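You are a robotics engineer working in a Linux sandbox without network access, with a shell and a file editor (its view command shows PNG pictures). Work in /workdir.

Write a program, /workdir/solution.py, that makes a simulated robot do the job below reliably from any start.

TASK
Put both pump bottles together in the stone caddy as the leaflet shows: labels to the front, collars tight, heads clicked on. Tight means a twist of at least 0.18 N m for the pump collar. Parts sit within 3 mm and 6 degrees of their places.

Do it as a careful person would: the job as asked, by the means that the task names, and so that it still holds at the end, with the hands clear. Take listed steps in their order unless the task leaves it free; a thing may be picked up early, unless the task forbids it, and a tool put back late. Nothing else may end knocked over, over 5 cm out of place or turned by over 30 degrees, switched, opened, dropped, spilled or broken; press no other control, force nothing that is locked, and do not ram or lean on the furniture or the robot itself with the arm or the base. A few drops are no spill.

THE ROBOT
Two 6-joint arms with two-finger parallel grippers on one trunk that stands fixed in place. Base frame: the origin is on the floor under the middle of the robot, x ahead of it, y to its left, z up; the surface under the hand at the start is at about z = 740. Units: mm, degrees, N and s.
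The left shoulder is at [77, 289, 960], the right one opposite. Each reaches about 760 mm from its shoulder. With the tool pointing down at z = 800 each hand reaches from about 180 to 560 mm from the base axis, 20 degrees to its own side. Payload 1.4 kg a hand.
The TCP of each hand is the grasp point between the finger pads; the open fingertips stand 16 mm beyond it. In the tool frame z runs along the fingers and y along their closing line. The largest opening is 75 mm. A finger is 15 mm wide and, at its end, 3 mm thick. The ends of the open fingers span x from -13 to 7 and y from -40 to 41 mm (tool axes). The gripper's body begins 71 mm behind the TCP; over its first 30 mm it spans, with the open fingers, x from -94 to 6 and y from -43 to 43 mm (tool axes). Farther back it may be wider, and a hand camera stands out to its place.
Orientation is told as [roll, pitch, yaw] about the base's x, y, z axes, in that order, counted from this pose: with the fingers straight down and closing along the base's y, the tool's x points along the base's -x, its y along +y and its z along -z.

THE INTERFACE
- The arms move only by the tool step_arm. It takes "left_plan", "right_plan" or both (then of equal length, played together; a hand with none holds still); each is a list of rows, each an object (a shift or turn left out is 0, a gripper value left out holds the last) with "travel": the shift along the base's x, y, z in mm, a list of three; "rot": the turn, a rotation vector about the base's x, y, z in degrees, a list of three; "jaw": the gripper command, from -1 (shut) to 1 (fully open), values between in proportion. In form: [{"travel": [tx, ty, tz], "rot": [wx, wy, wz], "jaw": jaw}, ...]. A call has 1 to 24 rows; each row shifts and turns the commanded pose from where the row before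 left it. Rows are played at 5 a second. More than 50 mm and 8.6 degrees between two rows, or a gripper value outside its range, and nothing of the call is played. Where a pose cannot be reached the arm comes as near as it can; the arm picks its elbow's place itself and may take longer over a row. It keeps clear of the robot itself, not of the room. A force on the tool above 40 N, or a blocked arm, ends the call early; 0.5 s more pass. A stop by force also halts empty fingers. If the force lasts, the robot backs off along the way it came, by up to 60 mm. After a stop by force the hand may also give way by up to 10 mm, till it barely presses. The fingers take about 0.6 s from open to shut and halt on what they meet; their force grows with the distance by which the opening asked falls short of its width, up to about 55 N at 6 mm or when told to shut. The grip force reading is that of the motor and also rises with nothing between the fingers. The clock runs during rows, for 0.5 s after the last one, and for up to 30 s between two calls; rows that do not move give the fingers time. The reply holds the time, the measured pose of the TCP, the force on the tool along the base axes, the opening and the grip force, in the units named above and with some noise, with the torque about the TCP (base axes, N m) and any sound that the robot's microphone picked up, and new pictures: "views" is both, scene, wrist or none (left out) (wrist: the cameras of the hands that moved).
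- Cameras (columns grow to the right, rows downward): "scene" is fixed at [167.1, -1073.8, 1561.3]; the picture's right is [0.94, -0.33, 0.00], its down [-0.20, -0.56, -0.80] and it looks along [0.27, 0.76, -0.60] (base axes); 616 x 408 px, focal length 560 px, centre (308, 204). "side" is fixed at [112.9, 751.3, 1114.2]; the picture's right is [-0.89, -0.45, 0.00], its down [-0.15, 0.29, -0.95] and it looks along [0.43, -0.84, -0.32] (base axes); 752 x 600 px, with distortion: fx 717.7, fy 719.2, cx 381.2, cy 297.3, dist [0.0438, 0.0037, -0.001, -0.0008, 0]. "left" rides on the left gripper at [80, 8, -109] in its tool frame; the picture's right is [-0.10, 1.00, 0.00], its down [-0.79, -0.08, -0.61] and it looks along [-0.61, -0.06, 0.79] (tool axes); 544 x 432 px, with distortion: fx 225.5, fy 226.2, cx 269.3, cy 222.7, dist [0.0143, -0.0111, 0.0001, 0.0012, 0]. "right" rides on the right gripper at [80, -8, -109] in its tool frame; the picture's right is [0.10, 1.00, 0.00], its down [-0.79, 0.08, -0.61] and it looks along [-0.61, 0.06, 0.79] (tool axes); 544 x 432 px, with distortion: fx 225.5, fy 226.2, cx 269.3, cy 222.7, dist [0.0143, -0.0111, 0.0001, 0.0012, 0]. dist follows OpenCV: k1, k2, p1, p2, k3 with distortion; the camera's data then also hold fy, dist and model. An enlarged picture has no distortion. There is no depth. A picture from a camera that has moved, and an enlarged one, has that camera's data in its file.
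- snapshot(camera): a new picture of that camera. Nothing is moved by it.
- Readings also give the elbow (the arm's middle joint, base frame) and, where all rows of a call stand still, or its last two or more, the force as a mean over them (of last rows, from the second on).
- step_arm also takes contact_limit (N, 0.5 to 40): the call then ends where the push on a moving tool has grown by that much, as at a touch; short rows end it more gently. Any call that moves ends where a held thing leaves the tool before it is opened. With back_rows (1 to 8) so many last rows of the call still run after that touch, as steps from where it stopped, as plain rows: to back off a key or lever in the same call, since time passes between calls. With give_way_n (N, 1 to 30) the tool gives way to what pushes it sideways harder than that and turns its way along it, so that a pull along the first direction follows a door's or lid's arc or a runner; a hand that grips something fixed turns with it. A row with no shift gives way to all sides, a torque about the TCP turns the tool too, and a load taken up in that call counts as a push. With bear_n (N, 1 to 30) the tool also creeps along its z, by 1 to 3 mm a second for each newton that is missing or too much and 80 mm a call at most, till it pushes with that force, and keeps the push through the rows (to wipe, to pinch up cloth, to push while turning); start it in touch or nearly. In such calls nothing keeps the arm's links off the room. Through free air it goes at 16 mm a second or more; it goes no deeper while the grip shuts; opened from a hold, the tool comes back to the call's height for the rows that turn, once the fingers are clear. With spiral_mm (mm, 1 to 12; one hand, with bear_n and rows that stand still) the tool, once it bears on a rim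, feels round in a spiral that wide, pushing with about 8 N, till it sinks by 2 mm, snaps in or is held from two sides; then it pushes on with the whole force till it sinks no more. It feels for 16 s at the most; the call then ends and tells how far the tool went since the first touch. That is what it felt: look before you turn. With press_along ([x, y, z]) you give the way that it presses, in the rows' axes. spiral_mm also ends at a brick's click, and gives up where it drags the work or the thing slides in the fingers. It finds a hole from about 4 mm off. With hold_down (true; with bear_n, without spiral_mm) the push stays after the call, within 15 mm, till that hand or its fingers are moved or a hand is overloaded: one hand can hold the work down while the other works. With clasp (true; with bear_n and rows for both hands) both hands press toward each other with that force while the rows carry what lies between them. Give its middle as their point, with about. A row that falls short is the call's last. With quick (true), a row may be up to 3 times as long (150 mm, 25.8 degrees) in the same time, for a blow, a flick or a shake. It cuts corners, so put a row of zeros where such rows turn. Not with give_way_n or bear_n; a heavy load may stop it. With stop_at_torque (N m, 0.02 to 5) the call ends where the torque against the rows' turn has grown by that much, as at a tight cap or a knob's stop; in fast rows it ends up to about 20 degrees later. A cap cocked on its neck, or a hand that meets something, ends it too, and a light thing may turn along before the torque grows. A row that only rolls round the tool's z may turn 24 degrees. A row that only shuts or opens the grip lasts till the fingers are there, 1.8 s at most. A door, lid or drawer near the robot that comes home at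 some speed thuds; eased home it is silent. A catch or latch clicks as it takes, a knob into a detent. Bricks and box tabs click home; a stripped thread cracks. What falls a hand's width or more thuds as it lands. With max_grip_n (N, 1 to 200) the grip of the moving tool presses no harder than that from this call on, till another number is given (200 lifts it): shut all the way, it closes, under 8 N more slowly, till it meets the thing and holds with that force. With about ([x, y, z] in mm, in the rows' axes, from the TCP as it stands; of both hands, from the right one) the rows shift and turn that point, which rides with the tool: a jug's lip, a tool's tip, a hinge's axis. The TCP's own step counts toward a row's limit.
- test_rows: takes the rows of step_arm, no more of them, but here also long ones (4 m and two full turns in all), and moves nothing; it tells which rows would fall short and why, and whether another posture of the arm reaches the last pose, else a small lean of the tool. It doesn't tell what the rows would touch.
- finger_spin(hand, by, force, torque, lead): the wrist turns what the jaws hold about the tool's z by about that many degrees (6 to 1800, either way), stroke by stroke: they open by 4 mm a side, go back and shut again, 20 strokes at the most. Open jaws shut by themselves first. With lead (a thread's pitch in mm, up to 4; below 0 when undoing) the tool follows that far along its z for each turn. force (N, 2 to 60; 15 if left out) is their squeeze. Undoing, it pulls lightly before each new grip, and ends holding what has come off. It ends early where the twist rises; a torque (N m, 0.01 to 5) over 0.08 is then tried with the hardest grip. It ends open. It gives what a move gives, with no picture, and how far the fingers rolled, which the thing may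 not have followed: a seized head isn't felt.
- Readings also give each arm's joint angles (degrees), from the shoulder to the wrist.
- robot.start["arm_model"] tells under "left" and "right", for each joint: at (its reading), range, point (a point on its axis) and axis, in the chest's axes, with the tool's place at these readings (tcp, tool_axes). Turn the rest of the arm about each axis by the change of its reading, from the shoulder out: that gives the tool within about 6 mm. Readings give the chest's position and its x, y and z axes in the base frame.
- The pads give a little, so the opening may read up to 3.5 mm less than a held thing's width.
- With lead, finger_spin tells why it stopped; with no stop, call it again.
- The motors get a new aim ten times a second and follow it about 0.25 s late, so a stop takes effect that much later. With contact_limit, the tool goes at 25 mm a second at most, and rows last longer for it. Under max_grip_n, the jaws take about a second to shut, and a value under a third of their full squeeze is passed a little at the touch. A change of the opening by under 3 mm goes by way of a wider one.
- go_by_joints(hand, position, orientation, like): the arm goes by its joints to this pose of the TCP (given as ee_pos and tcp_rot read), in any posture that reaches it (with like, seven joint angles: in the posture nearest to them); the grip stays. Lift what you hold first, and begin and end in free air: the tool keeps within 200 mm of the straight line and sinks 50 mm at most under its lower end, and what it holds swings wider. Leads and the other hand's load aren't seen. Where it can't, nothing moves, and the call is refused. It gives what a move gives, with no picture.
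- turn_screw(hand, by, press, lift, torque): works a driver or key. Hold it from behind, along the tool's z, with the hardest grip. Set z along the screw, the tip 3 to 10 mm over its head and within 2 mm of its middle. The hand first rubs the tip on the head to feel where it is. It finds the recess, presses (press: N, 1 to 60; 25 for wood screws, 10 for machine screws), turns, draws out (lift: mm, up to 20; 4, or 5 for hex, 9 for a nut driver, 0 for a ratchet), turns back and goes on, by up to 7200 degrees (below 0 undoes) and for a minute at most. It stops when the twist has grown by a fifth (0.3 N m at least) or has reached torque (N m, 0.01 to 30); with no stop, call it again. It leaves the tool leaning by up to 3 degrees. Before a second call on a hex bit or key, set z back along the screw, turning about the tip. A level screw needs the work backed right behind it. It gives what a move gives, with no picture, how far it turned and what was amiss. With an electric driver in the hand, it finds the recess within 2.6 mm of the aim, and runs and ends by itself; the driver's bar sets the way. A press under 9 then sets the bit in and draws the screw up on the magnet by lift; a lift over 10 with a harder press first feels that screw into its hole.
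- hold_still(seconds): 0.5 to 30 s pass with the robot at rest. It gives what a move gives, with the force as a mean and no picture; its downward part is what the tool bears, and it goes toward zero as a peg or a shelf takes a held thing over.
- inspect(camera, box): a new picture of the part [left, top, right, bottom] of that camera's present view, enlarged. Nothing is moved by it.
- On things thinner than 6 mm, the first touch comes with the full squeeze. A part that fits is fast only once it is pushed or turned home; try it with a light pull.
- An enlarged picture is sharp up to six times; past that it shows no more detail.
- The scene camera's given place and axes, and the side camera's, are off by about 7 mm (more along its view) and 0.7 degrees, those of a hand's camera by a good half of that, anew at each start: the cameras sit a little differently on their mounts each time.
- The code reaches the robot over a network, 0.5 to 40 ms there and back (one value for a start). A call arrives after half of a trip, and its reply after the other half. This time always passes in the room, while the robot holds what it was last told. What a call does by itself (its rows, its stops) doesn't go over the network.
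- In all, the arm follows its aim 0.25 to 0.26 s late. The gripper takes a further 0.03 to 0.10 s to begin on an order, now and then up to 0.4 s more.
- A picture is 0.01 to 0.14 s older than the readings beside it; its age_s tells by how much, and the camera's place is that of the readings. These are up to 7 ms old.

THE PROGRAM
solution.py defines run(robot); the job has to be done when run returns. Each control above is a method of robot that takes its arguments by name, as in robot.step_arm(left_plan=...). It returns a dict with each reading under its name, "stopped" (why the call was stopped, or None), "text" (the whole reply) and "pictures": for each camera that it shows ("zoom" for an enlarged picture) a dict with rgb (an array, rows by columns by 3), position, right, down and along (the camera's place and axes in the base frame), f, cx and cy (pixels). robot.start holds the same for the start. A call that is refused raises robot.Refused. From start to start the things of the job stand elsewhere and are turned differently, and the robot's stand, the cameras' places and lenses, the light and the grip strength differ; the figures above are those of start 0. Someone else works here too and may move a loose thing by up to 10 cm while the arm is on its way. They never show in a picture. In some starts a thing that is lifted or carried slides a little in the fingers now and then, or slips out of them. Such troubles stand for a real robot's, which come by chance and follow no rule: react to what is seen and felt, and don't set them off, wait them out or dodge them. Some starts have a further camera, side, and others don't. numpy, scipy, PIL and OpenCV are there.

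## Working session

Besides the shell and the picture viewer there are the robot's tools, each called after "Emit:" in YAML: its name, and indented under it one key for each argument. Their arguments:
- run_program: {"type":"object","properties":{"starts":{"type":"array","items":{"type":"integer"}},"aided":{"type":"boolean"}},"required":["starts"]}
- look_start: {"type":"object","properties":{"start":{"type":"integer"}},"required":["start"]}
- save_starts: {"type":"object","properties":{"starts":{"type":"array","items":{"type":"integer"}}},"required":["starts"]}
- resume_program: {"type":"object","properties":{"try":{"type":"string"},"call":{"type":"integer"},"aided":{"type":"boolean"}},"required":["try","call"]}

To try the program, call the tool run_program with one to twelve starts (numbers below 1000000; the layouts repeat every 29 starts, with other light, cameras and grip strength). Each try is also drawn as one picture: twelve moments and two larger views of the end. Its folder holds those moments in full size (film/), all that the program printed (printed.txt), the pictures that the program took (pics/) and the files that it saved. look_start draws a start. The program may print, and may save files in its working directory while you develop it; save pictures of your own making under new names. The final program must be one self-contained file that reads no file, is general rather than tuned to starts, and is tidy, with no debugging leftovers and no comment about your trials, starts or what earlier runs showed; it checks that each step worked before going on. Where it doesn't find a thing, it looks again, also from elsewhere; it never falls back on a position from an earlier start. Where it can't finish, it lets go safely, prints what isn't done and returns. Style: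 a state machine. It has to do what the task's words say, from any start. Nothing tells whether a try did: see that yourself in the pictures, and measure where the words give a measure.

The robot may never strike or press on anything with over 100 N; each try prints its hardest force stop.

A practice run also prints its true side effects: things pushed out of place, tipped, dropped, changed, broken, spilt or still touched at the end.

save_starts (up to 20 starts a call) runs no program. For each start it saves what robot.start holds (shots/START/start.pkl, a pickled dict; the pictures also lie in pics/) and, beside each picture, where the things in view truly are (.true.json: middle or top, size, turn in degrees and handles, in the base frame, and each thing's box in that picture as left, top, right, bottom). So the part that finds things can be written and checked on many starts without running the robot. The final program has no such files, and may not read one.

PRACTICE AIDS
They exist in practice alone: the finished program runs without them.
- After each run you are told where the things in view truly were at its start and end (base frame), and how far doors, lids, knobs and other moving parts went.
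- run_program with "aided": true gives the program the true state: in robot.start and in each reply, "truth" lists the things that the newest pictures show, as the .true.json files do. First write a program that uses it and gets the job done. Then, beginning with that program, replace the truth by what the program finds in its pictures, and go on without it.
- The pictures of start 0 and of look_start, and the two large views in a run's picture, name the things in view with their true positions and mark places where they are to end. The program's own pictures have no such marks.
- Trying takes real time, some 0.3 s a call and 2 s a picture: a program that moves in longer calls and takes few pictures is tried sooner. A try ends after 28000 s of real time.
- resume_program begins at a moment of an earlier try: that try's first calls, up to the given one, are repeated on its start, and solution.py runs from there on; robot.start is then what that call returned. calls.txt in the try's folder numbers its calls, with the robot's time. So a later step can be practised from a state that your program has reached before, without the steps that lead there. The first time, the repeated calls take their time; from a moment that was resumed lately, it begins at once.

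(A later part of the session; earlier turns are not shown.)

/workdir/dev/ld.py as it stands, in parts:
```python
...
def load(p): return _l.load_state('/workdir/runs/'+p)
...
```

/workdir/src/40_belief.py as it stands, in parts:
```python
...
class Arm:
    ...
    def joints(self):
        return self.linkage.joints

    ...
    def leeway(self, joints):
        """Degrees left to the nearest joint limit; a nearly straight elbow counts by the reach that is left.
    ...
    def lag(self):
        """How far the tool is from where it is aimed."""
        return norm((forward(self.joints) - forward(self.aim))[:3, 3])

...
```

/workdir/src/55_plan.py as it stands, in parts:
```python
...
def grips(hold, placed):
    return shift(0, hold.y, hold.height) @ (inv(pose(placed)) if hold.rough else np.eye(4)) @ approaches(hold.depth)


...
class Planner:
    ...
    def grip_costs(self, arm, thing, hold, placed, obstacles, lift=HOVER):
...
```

```bash
cd /workdir; grep -n "SETBACK" -B26 -A6 runs/037_start124/log.txt | cut -c1-200
```

```text
789-[331 t354 c82]     right 12 rows [-0.3 -0.  -9.1]  -> [507.7 -20.3 903.3] F [-3.1 -1.9  0. ] T [-0.05, 0.02, -0.01] gap 41.4 27.6  right joints allow a turn about the tool's z of: [90.0, -150.0]
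790-[332 t357 c82]     right 12 rows [ 0.8  0.7 -9. ]  -> [508.1 -19.8 896. ] F [-0.9 -0.2  1. ] T [-0.03, 0.03, 0.01] gap 41.4 27.2  right joints allow a turn about the tool's z of: [90.0, -150.0]
791-[333 t360 c82]     right 12 rows [ 0.1  0.2 -9. ]  -> [509.2 -19.6 887.2] F [-0.3 -1.3 -0.1] T [-0.03, 0.02, 0.01] gap 41.4 27.7  right joints allow a turn about the tool's z of: [90.0, -150.0]
792-[334 t363 c82]     right 12 rows [-0.   0.1 -5.5]  -> [508.9 -19.3 881.1] F [ 0.4 -0.5 -0.7] T [0.01, -0.04, -0.01] gap 41.4 26.3  right joints allow a turn about the tool's z of: [90.0, -150.0]
793-[335 t364 c82]     right 1 rows [0 0 0]  -> [508.8 -19.2 880.9] F [-0.2  1.1  0.1] T [-0.03, 0.0, 0.02] gap 53.0 0.0  right joints allow a turn about the tool's z of: [90.0, -150.0]
794-[336 t366 c82]     right 5 rows [ 0.  -1.2 71.8]  -> [508.4 -20.4 950.1] F [-0.6  0.2 -1.3] T [-0.02, -0.03, 0.01] gap 53.0 0.0  right joints allow a turn about the tool's z of: [90.0, -150.0]
795-[336 t366 c82] == confirm
796-[339 t366 c82]   fit 308 right amber m0.93 s0.20 x0 step [-0.1  0.5  0.2  0.   0.   0. ] scale 3.9
797-[339 t366 c82]        amber at [512.7 -38.2 802.2] tilt 0.1 yaw 171.6
798-[339 t366 c82]   fit 309 scene amber m0.95 s0.35 x0 step [ 0.6  1.4 -1.9 -0.  -0.  -0.2] scale 2.9
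799-[339 t366 c82]        amber at [512.6 -38.2 802.2] tilt 0.1 yaw 171.5
800-[339 t366 c82]   fit 310 side amber m0.85 s0.17 x0 step [ 0.1  0.1  0.  -0.   0.   0. ] scale 4.2
801-[339 t366 c82]        amber at [512.6 -38.3 802.2] tilt 0.1 yaw 171.5
802-[339 t366 c82]   fit 311 right collar m0.93 s0.69 x0 step [ 0.  -0.2  0.9  0.1 -0.1 -0.2] scale 4.4
803-[339 t366 c82]   fit 312 scene collar m0.89 s0.57 x1 step [-1.3  1.4  2.9 -0.3  0.1 -0.5] scale 3.0
804-[339 t366 c83]   fit 313 side collar m0.84 s0.45 x2 step [-1.7  0.6  0.3  0.9 -1.4  0. ] scale 4.3
805-[339 t366 c83]   fit 314 right collar m0.93 s0.69 x0 step [ 0.  -0.2  0.9  0.1 -0.1 -0.2] scale 4.4
806-[339 t366 c83]        collar at [512.6 -38.5 864.9] tilt 0.1 yaw -58.7
807-[339 t366 c83]   fit 315 scene collar m0.92 s0.58 x1 step [-1.3  1.5  2.4 -0.2 -0.1  0.4] scale 3.0
808-[339 t366 c83]        collar at [512.4 -38.3 864.9] tilt 0.1 yaw -58.3
809-[339 t366 c83]   fit 316 side collar m0.86 s0.45 x6 step [-6.   0.6  1.6  0.7 -0.7  0.1] scale 4.3
810-[339 t366 c83]        collar at [512.4 -38.4 864.4] tilt 0.8 yaw -58.3
811-[339 t366 c83] SEAT collar [ -0.2   0.  101.6   0.9   0.3 130.2] tilt 0.75 False
812-[339 t366 c83] == choose
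813-[339 t366 c83] == tighten
814-[340 t370 c83]     right 14 rows [13.  -5.5 -7.6]  -> [533.5 -20.5 947.6] F [-8.1 -2.2 -3. ] T [0.15, -0.35, -0.06] gap 55.2 0.1  right joints allow a turn about the tool's z of: [0.0, -40.0]
815:[340 t370 c83] SETBACK tighten the right hand was held back
816-[340 t370 c83] == recover
817-[342 t372 c83]     right 1 rows [0 0 0]  -> [534.1 -20.  944.9] F [-0.8 -0.1 -2.2] T [0.05, -0.07, -0.02] gap 55.2 0.0  right joints allow a turn about the tool's z of: [10.0, -40.0]
818-[343 t372 c83]   fit 317 right caddy m0.78 s0.34 x6 step [-4.4 -6.8  0.8 -0.5  0.1 -0.1] scale 2.2
819-[343 t372 c83]        caddy at [464.5 -26.8 755.8] tilt 0.4 yaw 172.0
820-[344 t372 c84]   fit 318 scene caddy m0.94 s0.59 x11 step [ 2.2  3.5  1.3 -0.1  0.  -0.2] scale 2.6
821-[344 t372 c84]        caddy at [461.7 -30.5 755.8] tilt 0.4 yaw 171.8
```

```bash
cd /workdir && export OMP_NUM_THREADS=1 OPENBLAS_NUM_THREADS=1; ls runs/037_start124/st | sort -n | sed -n 20,40p | tr '\n' ' '; cat src/30_arm.py; grep -n "def stroke" -A42 src/55_plan.py; sed -n 822,850p runs/037_start124/log.txt | grep -v "blob\|fit\| at " | cut -c1-200
```

```text
261_grasp.pkl 266_insert.pkl 282_choose.pkl 289_grasp.pkl 294_insert.pkl 309_choose.pkl 316_grasp.pkl 321_insert.pkl 339_choose.pkl 339_tighten.pkl 340_recover.pkl 354_choose.pkl 354_tighten.pkl 407_choose.pkl 413_grasp.pkl 418_insert.pkl 436_choose.pkl 436_tighten.pkl 492_choose.pkl 499_grasp.pkl 504_insert.pkl # ---------------------------------------------------------------------------- kinematics

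HANDS = ("left", "right")
SIDE = {"left": 1, "right": -1}
SHOULDER = {"left": np.array([60.0, 300.0, 960.0]), "right": np.array([60.0, -300.0, 960.0])}
UPPER_ARM, FOREARM, WRIST, SHOULDER_OFFSET, FOREARM_BEND = 264.0, 252.24, 74.0, 20.0, 13.76
WRIST_TO_TCP = np.array([44.0, 0.0, 166.3])
LOWEST = np.array([-148.0, -88.0, 20.0, -88.0, -88.0, -118.0])
HIGHEST = np.array([148.0, 118.0, 175.0, 88.0, 88.0, 118.0])
WRIST_STOP = 90.0
STIFFNESS = np.array([300.0, 300, 300, 20, 20, 20])  # N m per radian
TOOL_DOWN = spin(Y, 180)


def links(joints):
    """The poses of upper arm, forearm, wrist and tool, seen from the shoulder, for one posture or many."""
    upper = spin(Z, joints[..., 0]) @ shift(x=SHOULDER_OFFSET) @ spin(Y, joints[..., 1])
    forearm = upper @ shift(z=UPPER_ARM) @ spin(Y, joints[..., 2] - FOREARM_BEND)
    wrist = forearm @ shift(z=FOREARM) @ spin(Y, joints[..., 3] + FOREARM_BEND)
    tool = wrist @ shift(z=WRIST) @ spin(X, joints[..., 4]) @ spin(Z, joints[..., 5]) @ shift(*WRIST_TO_TCP)
    return upper, forearm, wrist, tool


def forward(joints):
    return links(joints)[-1]


def inverse(tools):
    """Joint angles for tool poses seen from the shoulder. Beyond reach the elbow comes out under its range."""
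    turn = tools[..., :3, :3]
    wrist = tools[..., :3, 3] - turn @ WRIST_TO_TCP
    bearing = np.arctan2(wrist[..., 1], wrist[..., 0])
    cos, sin = np.cos(bearing)[..., None], np.sin(bearing)[..., None]
    outward, across = cos * turn[..., 0, :] + sin * turn[..., 1, :], cos * turn[..., 1, :] - sin * turn[..., 0, :]
    pitch = np.arctan2(outward[..., 2], turn[..., 2, 2]) % (2 * math.pi)
    out = np.hypot(wrist[..., 0], wrist[..., 1]) - SHOULDER_OFFSET - WRIST * np.sin(pitch)
    high = wrist[..., 2] - WRIST * np.cos(pitch)
    stretch = (out ** 2 + high ** 2 - UPPER_ARM ** 2 - FOREARM ** 2) / (2 * UPPER_ARM * FOREARM)
    bend = np.arccos(np.clip(stretch, -1, 1))
    upper = np.arctan2(out, high) - np.arctan2(FOREARM * np.sin(bend), UPPER_ARM + FOREARM * np.cos(bend))
    elbow = bend + FOREARM_BEND * DEG - np.maximum(stretch - 1, 0)
    sideways, roll = -np.arcsin(np.clip(across[..., 2], -1, 1)), np.arctan2(across[..., 0], across[..., 1])
    return np.degrees(np.stack([bearing, upper, elbow, pitch - upper - elbow, sideways, roll], -1))


def yielding(joints, force, point):
    """How far the soft joints give way to an upward force at a point seen from the shoulder."""
    steps = forward(joints + 0.01 * np.eye(6)) @ inv(forward(joints))
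    levers = (apply(steps, [point])[:, 0, 2] - point[2]) / (10 * DEG)
    return np.degrees(force * levers / STIFFNESS)


# Sections of a finger: z, x of its sloping edge, thickness. Its straight edge is at FINGER_FRONT.
FINGER = np.array([[16, -6, 2.5], [-12, -31, 6.5], [-27, -45, 13], [-40, -60, 19], [-51, -94, 24], [-68, -94, 24]])
FINGER_FRONT = 6.0
PAD = np.array([-1.5, 0.0, 8.0])
FULL_GAP, EMPTY_GAP = 75.0, 1.8
TIP_BALLS = 16
LINK_BALLS = [np.array([(0, 0, z, 48.0) for z in np.linspace(0, UPPER_ARM, 6)]),
              np.array([(0, 0, z, 45.0) for z in np.linspace(50, FOREARM, 5)]),
              np.array([(50, 0, 0, 45.0), (50, 0, WRIST, 45.0)])]


@functools.lru_cache
def hand_balls(gap):
    """Balls (x, y, z, radius) in the tool frame that fill the fingers, the gripper and its camera.

    They are the more generous the farther they lie from the pads, where the pose is known best.
    The first TIP_BALLS of them are the fingertips.
    """
    balls = []
    for z in (14.5, 9, 3, -4, -12, -22, -33, -45, -58):
        back, thick = (np.interp(-z, -FINGER[:, 0], FINGER[:, k]) for k in (1, 2))
        count = 2 + int((FINGER_FRONT - back - thick) / max(14, 1.3 * thick))
        for x in np.linspace(back + thick / 2, FINGER_FRONT - thick / 2, count):
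            balls += [(x, side * (gap + thick) / 2, z, thick / 2) for side in (-1, 1)]
    balls += [(-88, side * (gap / 2 + y), -58, 8) for side in (-1, 1) for y in (5, 19)]
    balls += [(x, y, -78, 15) for x in (-84, -58, -31, -5) for y in (-32, -11, 11, 32)]
    balls += [(-44, 0, z, 30) for z in (-105, -135, -165)] + [(-83, 0, -98, 18)]
    balls += [(x, 0, -120, 12) for x in (0, 20, 40, 60)]
    balls += [(88 + x, y, z - 120, 7.5) for x, z in ((8, 1), (-1, 8), (-8, -1), (1, -8)) for y in (-13, 0, 13)]
    balls = np.array(balls, float)
    balls[:, 3] += 0.025 * norm(balls[:, [0, 2]] - PAD[[0, 2]], axis=1)
    return balls


def aloft(tools, height):
    """Tool poses drawn back upwards, as steeply as open fingers can slide off what is between them."""
    closing, raised = tools[..., :3, Y], np.array(tools)
    raised[..., :3, 3] += height * unit(UP - closing * closing[..., 2:])
    return raised


def place_balls(poses, balls):
    places = apply(poses, balls[:, :3])
    return np.concatenate([places, np.broadcast_to(balls[:, 3:], places.shape[:-1] + (1,))], -1)


261:    def stroke(self, thing, placed):
262-        """The arm and the grips, in their order, for the longest easy clockwise turn of a thing about its axis."""
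263-        best, obstacles = (0, None, None), self.scene.obstacles([thing])
264-        hold, count = HOLDS[thing.kind][0], len(GRIP_TURNS)
265-        for arm in self.scene.arms:
266-            cost = self.grip_costs(arm, thing, hold, placed, obstacles, 10)
267-            entries = np.isfinite(self.grip_costs(arm, thing, hold, placed, obstacles, 70))
268-            for first, lean in np.argwhere(cost < EASY):
269-                turns = (first - np.arange(count)) % count
270-                worst = np.maximum.accumulate(cost[turns, lean])
271-                worth = np.arange(count) * np.maximum.accumulate(entries[turns, lean]) / (
272-                    1 + (worst / 4) ** 2 + ((GRIP_LEANS[0, lean] - 15) / 60) ** 2)
273-                if worth.max() > best[0]:
274-                    turns = turns[:worth.argmax() + 1]
275-                    best = (worth.max(), arm, grips(hold, placed)[turns, lean], np.flatnonzero(entries[turns, lean]))
276-        if not best[0]:
277-            raise Setback(f"no hand can turn the {thing.kind}")
278-        return best[1:]
279-
280-    def lookout(self, candidates, target, normal):
281-        """Of arms with postures and their costs, the best free one that sees a point on a face with this normal."""
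282-        options, obstacles = [], self.scene.obstacles()
283-        screens = self.scene.obstacles([thing for thing in self.scene.known() if norm(thing.middle - target) < 1])
284-        for arm, joints, cost in candidates:
285-            cameras = arm.tool_at(joints) @ arm.camera.local
286-            seen, rays = apply(inv(cameras), [target])[:, 0], cameras[:, :3, 3] - target
287-            cost += (angle(rays, normal) / 50) ** 2 + ((norm(rays, axis=1) - 260) / 150) ** 2
288-            cost += (angle(seen, (0, -0.4, 1)) / 20) ** 4 + shortfall(arm.leeway(joints), 20, 5)
289-            best = np.argsort(cost)[:80]
290-            free = self.scene.distances(arm.balls(joints[best], FULL_GAP), obstacles, TABLE + 40).min(1) > 30
291-            cost = cost[best] + 20 * self.screening(cameras[best], target + 0.04 * rays[best], screens)
292-            options += [(each, arm, posture) for each, posture in zip(cost[free], joints[best][free])]
293-        best = min(options, key=lambda option: option[0], default=[np.inf])
294-        if best[0] == np.inf:
295-            raise Setback("there is no place to look from")
296-        return best[1:]
297-
298-    def viewpoint(self, target, normal=UP):
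299-        """An arm and a posture, anywhere, from which to look at the target."""
300-        candidates = []
301-        for arm in self.scene.arms:
302-            joints = self.random.uniform((-50, -30, 30, 110, -60, -90), (50, 70, 140, 220, 60, 90), (4000, 6))
303-            joints[:, 0] += heading(target - SHOULDER[arm.name])
[354 t372 c86] KNOWN {} lea[824  23]t3 cad[461 -30]t3 sta[ 566 -272]t3 col[328  88]t3 hea[340 327]t3 hea[425 212]t3
[354 t372 c86] == choose
[354 t372 c86] == tighten
[355 t378 c87]     right 10 rows [-10.4  -3.8  -5.3]  -> [522.6 -23.8 943.3] F [-0.4 -0.7  1.8] T [0.0, 0.08, 0.01] gap 55.2 0.0  right joints allow a turn about the tool's z of: [20.0, -40.0]
[357 t380 c87]     right 4 rows [ -1.5  -2.7 -35.4]  -> [520.9 -25.5 906.1] F [ 0.1 -0.4 -0.5] T [-0.03, 0.06, -0.01] gap 55.2 0.2  right joints allow a turn about the tool's z of: [50.0, -40.0]
[358 t380 c87]   LETTERS amber right [None, None, False, None] 
[359 t382 c87]     right 4 rows [ -1.2  -1.4 -34.3]  -> [519.3 -28.6 871.2] F [ 4.6  0.9 -0.2] T [0.02, 0.01, -0.01] gap 55.2 0.2  right joints allow a turn about the tool's z of: [200.0, -40.0]
[361 t382 c87]     right 1 rows [ 0.9 -0.1  0.2]  -> [521.3 -28.3 873.1] F [-4.5 -1.6 -0.7] T [0.02, 0.0, -0.04] gap 55.2 0.2  right joints allow a turn about the tool's z of: [200.0, -40.0]
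[362 t383 c87]     right 1 rows [-0.3  0.1 -0.3]  -> [520.6 -28.9 872.3] F [3.  0.7 0.3] T [0.0, -0.01, 0.0] gap 55.2 0.0  right joints allow a turn about the tool's z of: [200.0, -40.0]
[363 t384 c87]     right 1 rows [0 0 0] {'max_grip_n': 30} -> [520.3 -28.7 872.9] F [ 4.2  1.1 -0.1] T [-0.05, 0.02, 0.01] gap 41.3 25.5  right joints allow a turn about the tool's z of: [200.0, -40.0
[364 t390 c87]     right 23 rows [-11.4  15.7   0.3] {'stop_at_torque': 0.3} -> [509.2 -12.6 873.2] F [-3.9 -4.5 -0.9] T [0.0, 0.0, 0.1] gap 41.3 25.3  right joints allow a turn about the tool's z of:
```

```bash
cd /workdir && export OMP_NUM_THREADS=1 OPENBLAS_NUM_THREADS=1; cat dev/ld.py; cat > tmp/s.py <<'E'
from dev.lib import *
from dev.ld import *
for f in ('339_tighten','340_recover','354_tighten'):
    j=load(f'037_start124/st/{f}.pkl')
    a=j.arm;print(f,a.joints.round(1),a.aim.round(1),a.linkage.offsets.round(1),a.leeway(a.aim),a.lag())
E
python -m tmp.s; grep -n "def grip_costs" -A32 src/55_plan.py; grep -n "def shortfall" -A5 src/55_plan.py; grep -l "held back" runs/0{29,30,31,32,34,35,37}*/printed.txt
```

```text
from dev.lib import *
import dev.lib as _l, pickle as _pickle
_l._pickle=_pickle
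class Spy: pass
_l.Spy=Spy
exec(open('/workdir/dev/state.py').read(),_l.__dict__)
def load(p): return _l.load_state('/workdir/runs/'+p)
import glob as _glob
@functools.lru_cache
def _picmap(run):
    ns=[int(l.split()[0]) for l in open(f'/workdir/runs/{run}/calls.txt') if 'inspect' in l or 'snapshot' in l]
    fs=sorted((f for f in _glob.glob(f'/workdir/runs/{run}/pics/*.png') if '/000_' not in f),key=lambda f:int(f.split('/')[-1].split('_')[0]))
    return {n:f[:-4] for n,f in zip(ns,fs)}
def picfile(run,n): return _picmap(run).get(n)
def picof(job,run,n,cam=None):
    import json
    f=picfile(run,n);d=json.load(open(f+'.json'));d['rgb']=cv2.imread(f+'.png')[...,::-1]
    if cam is None:
        cams=job.scene.fixed_cameras;cam=min(cams,key=lambda c:norm(c.pose[:3,3]-d['position']))
        if norm(cam.pose[:3,3]-d['position'])>80:
            import re
            nm=[m.group(1) for l in open(f'/workdir/runs/{run}/log.txt') for m in [re.match(r'\[(?:%d|%d|%d) .* fit \d+ (left|right) '%(n,n+1,n+2),l)] if m][0]
            cam=[a.camera for a in job.scene.arms if a.name==nm][0]
    for a in job.scene.arms:
        if cam is a.camera: a.follow(camera_pose(d)@inv(a.mount))
    return Picture(cam,d)
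def drawfit(fit):
    im=fit.picture.rgb[...,::-1].copy();t=fit.trace
    for p,o,f in zip(t.pixels,t.outer,fit.found): cv2.circle(im,tuple(int(v) for v in np.round(p)),1,(0,255,0) if f and o else (255,255,0) if f else (0,0,255) if o else (255,0,255),-1)
    return im
339_tighten [34.8 37.5 65.3 45.1 16.1 28.5] [34.7 37.7 65.  45.3 16.  28.5] [-0.3  0.9 -0.7  5.7 -1.1  0.3] 22.55293592116714 0.705516769056933
340_recover [ 24.4  56.9  30.7  73.7 -34.4 -72.7] [ 24.4  55.6  33.7  74.9 -34.3 -72.7] [-0.3  0.9 -0.7  5.7 -1.1  0.3] 3.104838997587887 14.191651834886427
354_tighten [ 24.3  57.9  29.4  74.  -34.3 -72.8] [ 24.4  56.9  30.7  73.7 -34.4 -72.7] [-0.3  1.1 -1.2  6.  -0.7  0.4] 1.9532537608195177 3.4858290342517733
113:    def grip_costs(self, arm, thing, hold, placed, obstacles, lift=HOVER):
114-        tools = placed @ grips(hold, placed)
115-        allowed = (abs(wrap(2 * GRIP_TURNS)) <= 2 * hold.skew) & (tools[..., Z, Z] < 0.3)
116-        cost, itself = np.where(allowed, 0, np.inf), [(placed, thing.blocks)]
117-        if thing.kind == "stand":
118-            cost, itself = cost + 8 * shortfall(28 - abs(GRIP_LEANS - 21), 22, 0), []
119-        cost[allowed] += self.strain(arm, tools[allowed], lift, hold.width + hold.room, obstacles + itself)
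120-        able = np.isfinite(cost)
121-        cameras = np.array([aloft(tools[able], height) for height in (0, HOVER)]) @ arm.camera.local
122-        cost[able] += 1.5 * self.screening(cameras, apply(placed, [0, 0, hold.height]), obstacles).sum(0)
123-        cost += self.unrest * (1 + np.sin(GRIP_LEANS / 20 + self.random.uniform(0, 2 * math.pi))) / 2
124-        return cost + 4 * tools[..., Z, Y] ** 2 + (wrap(2 * GRIP_TURNS) / 80) ** 2 * (hold.skew < 90)
125-
126-    def picks(self, thing, placed, obstacles, holds):
127-        """The grips that can take the thing from a pose; of a round thing, only the best at each lean."""
128-        found = []
129-        for arm, hold in itertools.product(self.scene.arms, holds):
130-            cost = self.grip_costs(arm, thing, hold, placed, obstacles)
131-            cost += 1.5 * math.sqrt(HOLDS[thing.kind].index(hold)) + EASY * hold.rough
132-            keep = np.isfinite(cost) & ((cost == cost.min(0)) | (thing.kind in FACING))
133-            if keep.any():
134-                found.append(Picks(arm, hold, grips(hold, placed)[keep], cost[keep]))
135-        return found
136-
137-    def all_picks(self, thing, ignore=None):
138-        return self.picks(thing, thing.pose, self.scene.obstacles([thing, ignore]), HOLDS[thing.kind])
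139-
140-    def is_awkward(self, thing):
141-        """Whether the thing would be hard to take once the bottles are in the way."""
142-        usual = self.picks(thing, thing.pose, self.scene.lasting(), HOLDS[thing.kind][:1])
143-        return all(picks.costs.min() > 4 for picks in usual)
144-
145-    def fitting(self, thing, picks, socket):
71:def shortfall(value, comfortable, least):
72-    """A cost that rises from nothing at a comfortable value to one at the least that will do."""
73-    return np.where(value < least, np.inf, (np.maximum(comfortable - value, 0) / (comfortable - least)) ** 2)
74-
75-
76-def cheapest(moves):
runs/032_start1004/printed.txt
runs/037_start124/printed.txt
```

```bash
cd /workdir && sed -n 1,25p src/55_plan.py; sed -n 42,112p src/55_plan.py; sed -n 145,260p src/55_plan.py
```

```text
# ---------------------------------------------------------------------------- planning

# A way to hold a thing: the height and the width at which it is gripped, the squeeze, how far the fingertips reach
# past that point, how much wider the fingers open, and how far the closing line may turn away from its x axis.
# A rough hold closes level, however the thing lies, at y in its frame; it only serves to get it out of a corner.
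Hold = namedtuple("Hold", "height width force depth room skew rough y", defaults=[8, 14, 90, False, 0])
BOTTLE_HOLDS = [Hold(103.5, 34, 55), Hold(102, 34, 55, 5, 10), Hold(102, 34, 55, 8, 34, rough=True)]

# The first hold is the usual one, the others are for tight places. The stand is taken by its two holes.
HOLDS = {
    "amber": BOTTLE_HOLDS,
    "green": BOTTLE_HOLDS,
    "barrel": [Hold(96, 32.4, 50), Hold(96, 32.4, 50, 5, 10), Hold(76, 26.1, 50, 5, 10), Hold(46, 5.7, 50, 6, 12),
               Hold(25, 5.7, 50, 5, 12), Hold(9, 5.7, 50, 4, 12), Hold(12, 5.7, 50, 3, 24, rough=True),
               Hold(82, 26.1, 50, 8, 36, rough=True)],
    "spring": [Hold(22, 16.8, 10), Hold(22, 16.8, 10, 5, 10), Hold(23.5, 16.8, 10, 3.5, 10),
               Hold(13, 16.8, 4, 6, 22, rough=True)],
    "piston": [Hold(35, 11.2, 25), Hold(42, 11.2, 25, 6, 10), Hold(5, 19.3, 25, 6, 10),
               Hold(24, 11.2, 15, 5, 48, rough=True)],
    "collar": [Hold(13, 41.4, 30), Hold(13, 41.4, 30, 5, 10), Hold(13, 41.4, 20, 8, 18, rough=True)],
    "head": [Hold(18, 34, 55, 8, 14, 30), Hold(18, 34, 55, 6, 10, 45), Hold(14, 34, 55, 7, 10, 45),
             Hold(14, 34, 20, 8, 16, rough=True), Hold(15, 34, 20, 8, 36, rough=True, y=-9)],
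    "stand": [Hold(75, 50.5, 200, 8, 16.5, 0)],
}

GRIP_TURNS, GRIP_LEANS = np.meshgrid(np.arange(0, 360, 6.0), np.r_[-156:157:6, 56, 58, 63], indexing="ij")
HOVER, SKIM = 40.0, 15.0
TRAVEL_ROOM = 28.0
JOINT_LEVERS = np.array([8.0, 8, 6, 4, 3, 2])
EASY, AWKWARD = 6.0, 9.0
HANDY_PLACES = [(380, -300), (380, 300), (330, 0), (460, -400), (460, 380), (440, -540)]

# Grips are tool poses in the thing's frame. A final move takes the thing to its place in a bottle or the caddy.
Picks = namedtuple("Picks", "arm hold grips costs")
Move = namedtuple("Move", "cost arm thing hold grip goal final")


@functools.lru_cache
def approaches(depth):
    """The closing line crosses the z axis at each turn, and the fingers lean about that line."""
    pad = shift(depth - FINGER_FRONT - 0.5, 0, depth - FINGER[0, 0])
    return spin(Z, GRIP_TURNS + 90) @ TOOL_DOWN @ spin(Y, -GRIP_LEANS) @ pad


def grips(hold, placed):
    return shift(0, hold.y, hold.height) @ (inv(pose(placed)) if hold.rough else np.eye(4)) @ approaches(hold.depth)


def poor_view(grip):
    """The cost of how badly the hand's camera sees the foot of a thing in this grip."""
    lean = np.degrees(np.arctan2(-grip[..., Z, X], -grip[..., Z, Z]))
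    return ((lean - 20) / 50) ** 2 + 4 * np.exp(-((lean + 33) / 18) ** 2)


def shortfall(value, comfortable, least):
    """A cost that rises from nothing at a comfortable value to one at the least that will do."""
    return np.where(value < least, np.inf, (np.maximum(comfortable - value, 0) / (comfortable - least)) ** 2)


def cheapest(moves):
    return min((move for move in moves if move and np.isfinite(move.cost)), key=lambda move: move.cost, default=None)


class Planner:
    """Chooses grips, places and ways.

    Table holds two corners of the part of it that may be used. Unrest adds chance to the costs, so that a grip
    that failed is not tried over and over.
    """

    def __init__(self, scene):
        self.scene, self.random = scene, np.random.default_rng(0)
        self.table, self.unrest = None, 0.0

    def strain(self, arm, tools, lift, gap, obstacles):
        """How near the arm comes to its limits and to obstacles at each tool pose and above it.

        An open fingertip may brush the table, which the soft arm gives way to.
        """
        joints = arm.joints_for(np.array([aloft(tools, height) for height in (0, lift / 2, lift)]))
        tips = place_balls(tools, hand_balls(round(gap))[:TIP_BALLS])
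        cost = 4 * shortfall(arm.leeway(joints).min(0), 20, 2)
        cost += 3 * shortfall((tips[..., 2] - tips[..., 3]).min(-1) - TABLE, 4, -3.5)
        able = np.isfinite(cost)
        if able.any():
            balls = arm.balls(joints[:, able], gap)
            cost[able] += shortfall(self.scene.distances(balls[..., :TIP_BALLS, :], obstacles, 0).min((0, 2)), 5, 0.5)
            cost[able] += 4 * shortfall(self.scene.distances(balls[..., TIP_BALLS:, :], obstacles).min((0, 2)), 10, 1)
        return cost

    def screening(self, cameras, target, obstacles):
        """From nothing to one, how much the obstacles hide the target from a camera at each of these poses."""
        line = np.linspace(target, cameras[..., :3, 3], 16, axis=-2)
        room = self.scene.distances(np.concatenate([line, 0 * line[..., :1]], -1), obstacles, 0).min(-1)
        return np.clip(0.4 - room / 16, 0, 1)

    def fitting(self, thing, picks, socket):
        """The best way to take the part to its place with one of these grips."""
        fitting = FITTINGS[thing.kind]
        goals = socket @ spin(Z, np.arange(0, 360, 360 if thing.kind in FACING else 10))
        lowered = goals @ shift(z=fitting.release)
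        cost = picks.costs + poor_view(picks.grips) + self.strain(
            picks.arm, lowered[:, None] @ picks.grips, fitting.clear - fitting.release + 18,
            picks.hold.width + picks.hold.room, self.scene.obstacles([thing]))
        goal, grip = np.unravel_index(cost.argmin(), cost.shape)
        return Move(cost[goal, grip], picks.arm, thing, picks.hold, picks.grips[grip], goals[goal], True)

    def putting(self, thing, picks, goal):
        """The best way to put the thing down at the goal with one of these grips.

        The stand is heavy for its grip, so its way should be short and close to the table.
        """
        arm, hold, all_grips, cost = picks
        cost = cost + self.strain(arm, goal @ all_grips, HOVER, hold.width + hold.room, self.scene.obstacles([thing]))
        grip = all_grips[cost.argmin()]
        if thing.kind == "stand" and cost.min() < np.inf:
            cost += norm(unscrew(inv(goal) @ thing.pose)) / 200 + EASY * (self.skim(arm, thing, grip, goal) is None)
        return Move(cost.min(), arm, thing, hold, grip, goal, False)

    def skim(self, arm, thing, grip, goal):
        """Postures that take a thing straight to the goal just above the table; None if that way is not free."""
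        start, end = (placed @ shift(*thing.shape.middle) for placed in (thing.pose, goal))
        middles = [start @ screw(part * unscrew(inv(start) @ end)) for part in np.linspace(0, 1, 16)]
        way = np.array([resting(thing.kind, middle, middle[:3, 3], TABLE + SKIM) for middle in middles])
        obstacles = self.scene.obstacles([thing])
        room = self.scene.distances(place_balls(way, thing.balls), obstacles, 0).min(1)
        able = self.strain(arm, way @ grip, 0, FULL_GAP, obstacles).max() < np.inf
        return arm.joints_for(way @ grip) if able and room.min() > min(10, room[0] - 1, room[-1] - 1) else None

    def free_places(self, thing, attitude, keep_off):
        """Poses on the table, in several parts of it and at several turns, with room around them."""
        (near, right), (_, left) = self.table
        wishes = HANDY_PLACES + [thing.middle[:2]] * (thing.kind == "stand")
        spots = box(np.arange(near, max(601, wishes[-1][0]), 20), np.arange(right, left, 20), [0])
        obstacles = self.scene.obstacles([thing]) + self.scene.lasting() + keep_off
        for turn in range(0, 360, 30):
            placed = resting(thing.kind, spin(Z, turn) @ attitude, np.zeros(2))
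            points = spots[:, None] + apply(placed, thing.balls[:, :3])
            room = np.min([block_distance(apply(inv(frame), points), block) - thing.balls[:, 3]
                           for frame, blocks in obstacles for block in blocks], axis=(0, 2))
            cramped = 200 * shortfall(room, 60, 12) + 100 * shortfall(points[..., 0].min(1) - near, 40, 0)
            if np.isfinite(cramped).any():
                for spot in {np.argmin(cramped + norm(spots[:, :2] - wish, axis=1)) for wish in wishes}:
                    yield shift(*spots[spot]) @ placed

    def detour(self, thing, all_picks, socket, keep_off=()):
        """The best way to put the thing down where it can be gripped anew, and taken on to the socket if given.

        Where it cannot be taken on at once, it is best put where the next grip can come nearest to its top.
        A bottle whose label is not yet found is stood up.
        """
        present, attitude = thing.settled()
        downs = RESTS[thing.kind] + TOPPLING.get(thing.kind, [])
        attitudes = [attitude] + [pose(swing(unit(down), -UP)) for down in downs if down[Z] < present[Z]]
        moves = [cheapest(self.putting(thing, picks, goal) for picks in all_picks)
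                 for attitude in (attitudes if thing.is_read or socket is None else attitudes[-1:])
                 for goal in self.free_places(thing, attitude, list(keep_off))]
        best, obstacles = None, self.scene.obstacles([thing]) + self.scene.lasting()
        for move in sorted(filter(None, moves), key=lambda each: each.cost):
            if socket is None:
                return move
            if best and move.cost + 2.5 > best.cost:
                break
            following = self.picks(thing, move.goal, obstacles, HOLDS[thing.kind][:3 if move.goal[Z, Z] < -0.9 else 1])
            onward = cheapest(self.fitting(thing, picks, socket) for picks in following)
            regrips = [(picks.costs + angle(picks.grips[:, :3, Z], -UP) / 5).min() for picks in following]
            rest = onward.cost + 1.5 if onward else min(regrips, default=50) + 2 * AWKWARD
            best = cheapest([best, move._replace(cost=move.cost + rest)])
        return best

    def onward(self, thing, all_picks, socket, due):
        """The best move with one of these grips: straight to the socket if the part is due and that is easy."""
        direct = cheapest(self.fitting(thing, picks, socket) for picks in all_picks
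                          if due and thing.is_read and not picks.hold.rough)
        return direct if direct and direct.cost < EASY else cheapest([direct, self.detour(thing, all_picks, socket)])

    def clearing(self, thing, blocker):
        """The best way to move another thing out of the way, with the cost of the grip that this allows."""
        freed = self.all_picks(thing, blocker)
        if not freed:
            return None
        arm, hold, all_grips, costs = min(freed, key=lambda picks: picks.costs.min())
        balls = arm.balls(arm.joints_for(thing.pose @ all_grips[costs.argmin()]), hold.width + hold.room)
        keep_off = [(shift(*ball[:3]), [post(ball[3], -ball[3], ball[3])]) for ball in balls if ball[3] > 11]
        move = self.detour(blocker, self.all_picks(blocker), None, keep_off)
        return move and move._replace(cost=costs.min() + 0.2 * move.cost + (blocker.kind == "stand"))

    def plan(self, thing, socket, due):
        """The next move that gets a loose part on its way."""
        picks = self.all_picks(thing)
        least = min((each.costs.min() for each in picks), default=np.inf)
        if least > EASY:
            clearing = cheapest(self.clearing(thing, other) for other in self.scene.loose()
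                                if other is not thing and norm(other.middle - thing.middle) < 280)
            if clearing and clearing.cost + 2 < least:
                return clearing._replace(cost=clearing.cost + AWKWARD)
        return self.onward(thing, picks, socket, due)

    def replan(self, move, socket):
        """The best move for the held thing as it sits in the fingers; at the worst it is put down as it hangs."""
        _, arm, thing, hold, _, goal, final = move
        picks = Picks(arm, hold, inv(thing.local)[None], np.zeros(1))
        if thing.kind == "stand":
            for tilt in (0, -4, 4, -8, 8, -12, 12) if goal is not None else ():
                attitude = spin(Z, heading(goal[:3, X])) @ spin(X, tilt)
                move = self.putting(thing, picks, resting("stand", attitude, apply(goal, thing.shape.middle)))
                if move.cost < np.inf:
                    return move
            return self.detour(thing, [picks], None)
        return self.onward(thing, [picks], socket, final) or cheapest(
            self.putting(thing, picks, place) for place in self.free_places(thing, TOOL_DOWN @ thing.local, []))
```

```bash
cd /workdir && export OMP_NUM_THREADS=1 OPENBLAS_NUM_THREADS=1; cat > tmp/s.py <<'E'
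from dev.sub import *
sub('src/55_plan.py','''        """The arm and the grips, in their order, for the longest easy clockwise turn of a thing about its axis."""
''','''        """The arm and the grips, in their order, for the longest easy clockwise turn of a thing about its axis.

        With them come the numbers of those grips that are best entered and left from above.
        """
''','''            entries = np.isfinite(self.grip_costs(arm, thing, hold, placed, obstacles, 70))
''','''            entering = self.grip_costs(arm, thing, hold, placed, obstacles, 70)
''','''np.maximum.accumulate(entries[turns, lean]) / (''','''np.maximum.accumulate(entering[turns, lean] < np.inf) / (''',
'''                    best = (worth.max(), arm, grips(hold, placed)[turns, lean], np.flatnonzero(entries[turns, lean]))
''','''                    entries = np.flatnonzero(entering[turns, lean] < entering[turns, lean].min() + 1.5)
                    best = (worth.max(), arm, grips(hold, placed)[turns, lean], entries)
''')
E
python -m tmp.s; dev/B; python dev/lint.py | tail -1
```

```text
2731 lines
lines 2621 >120: 0 >130: 0 max 120
```

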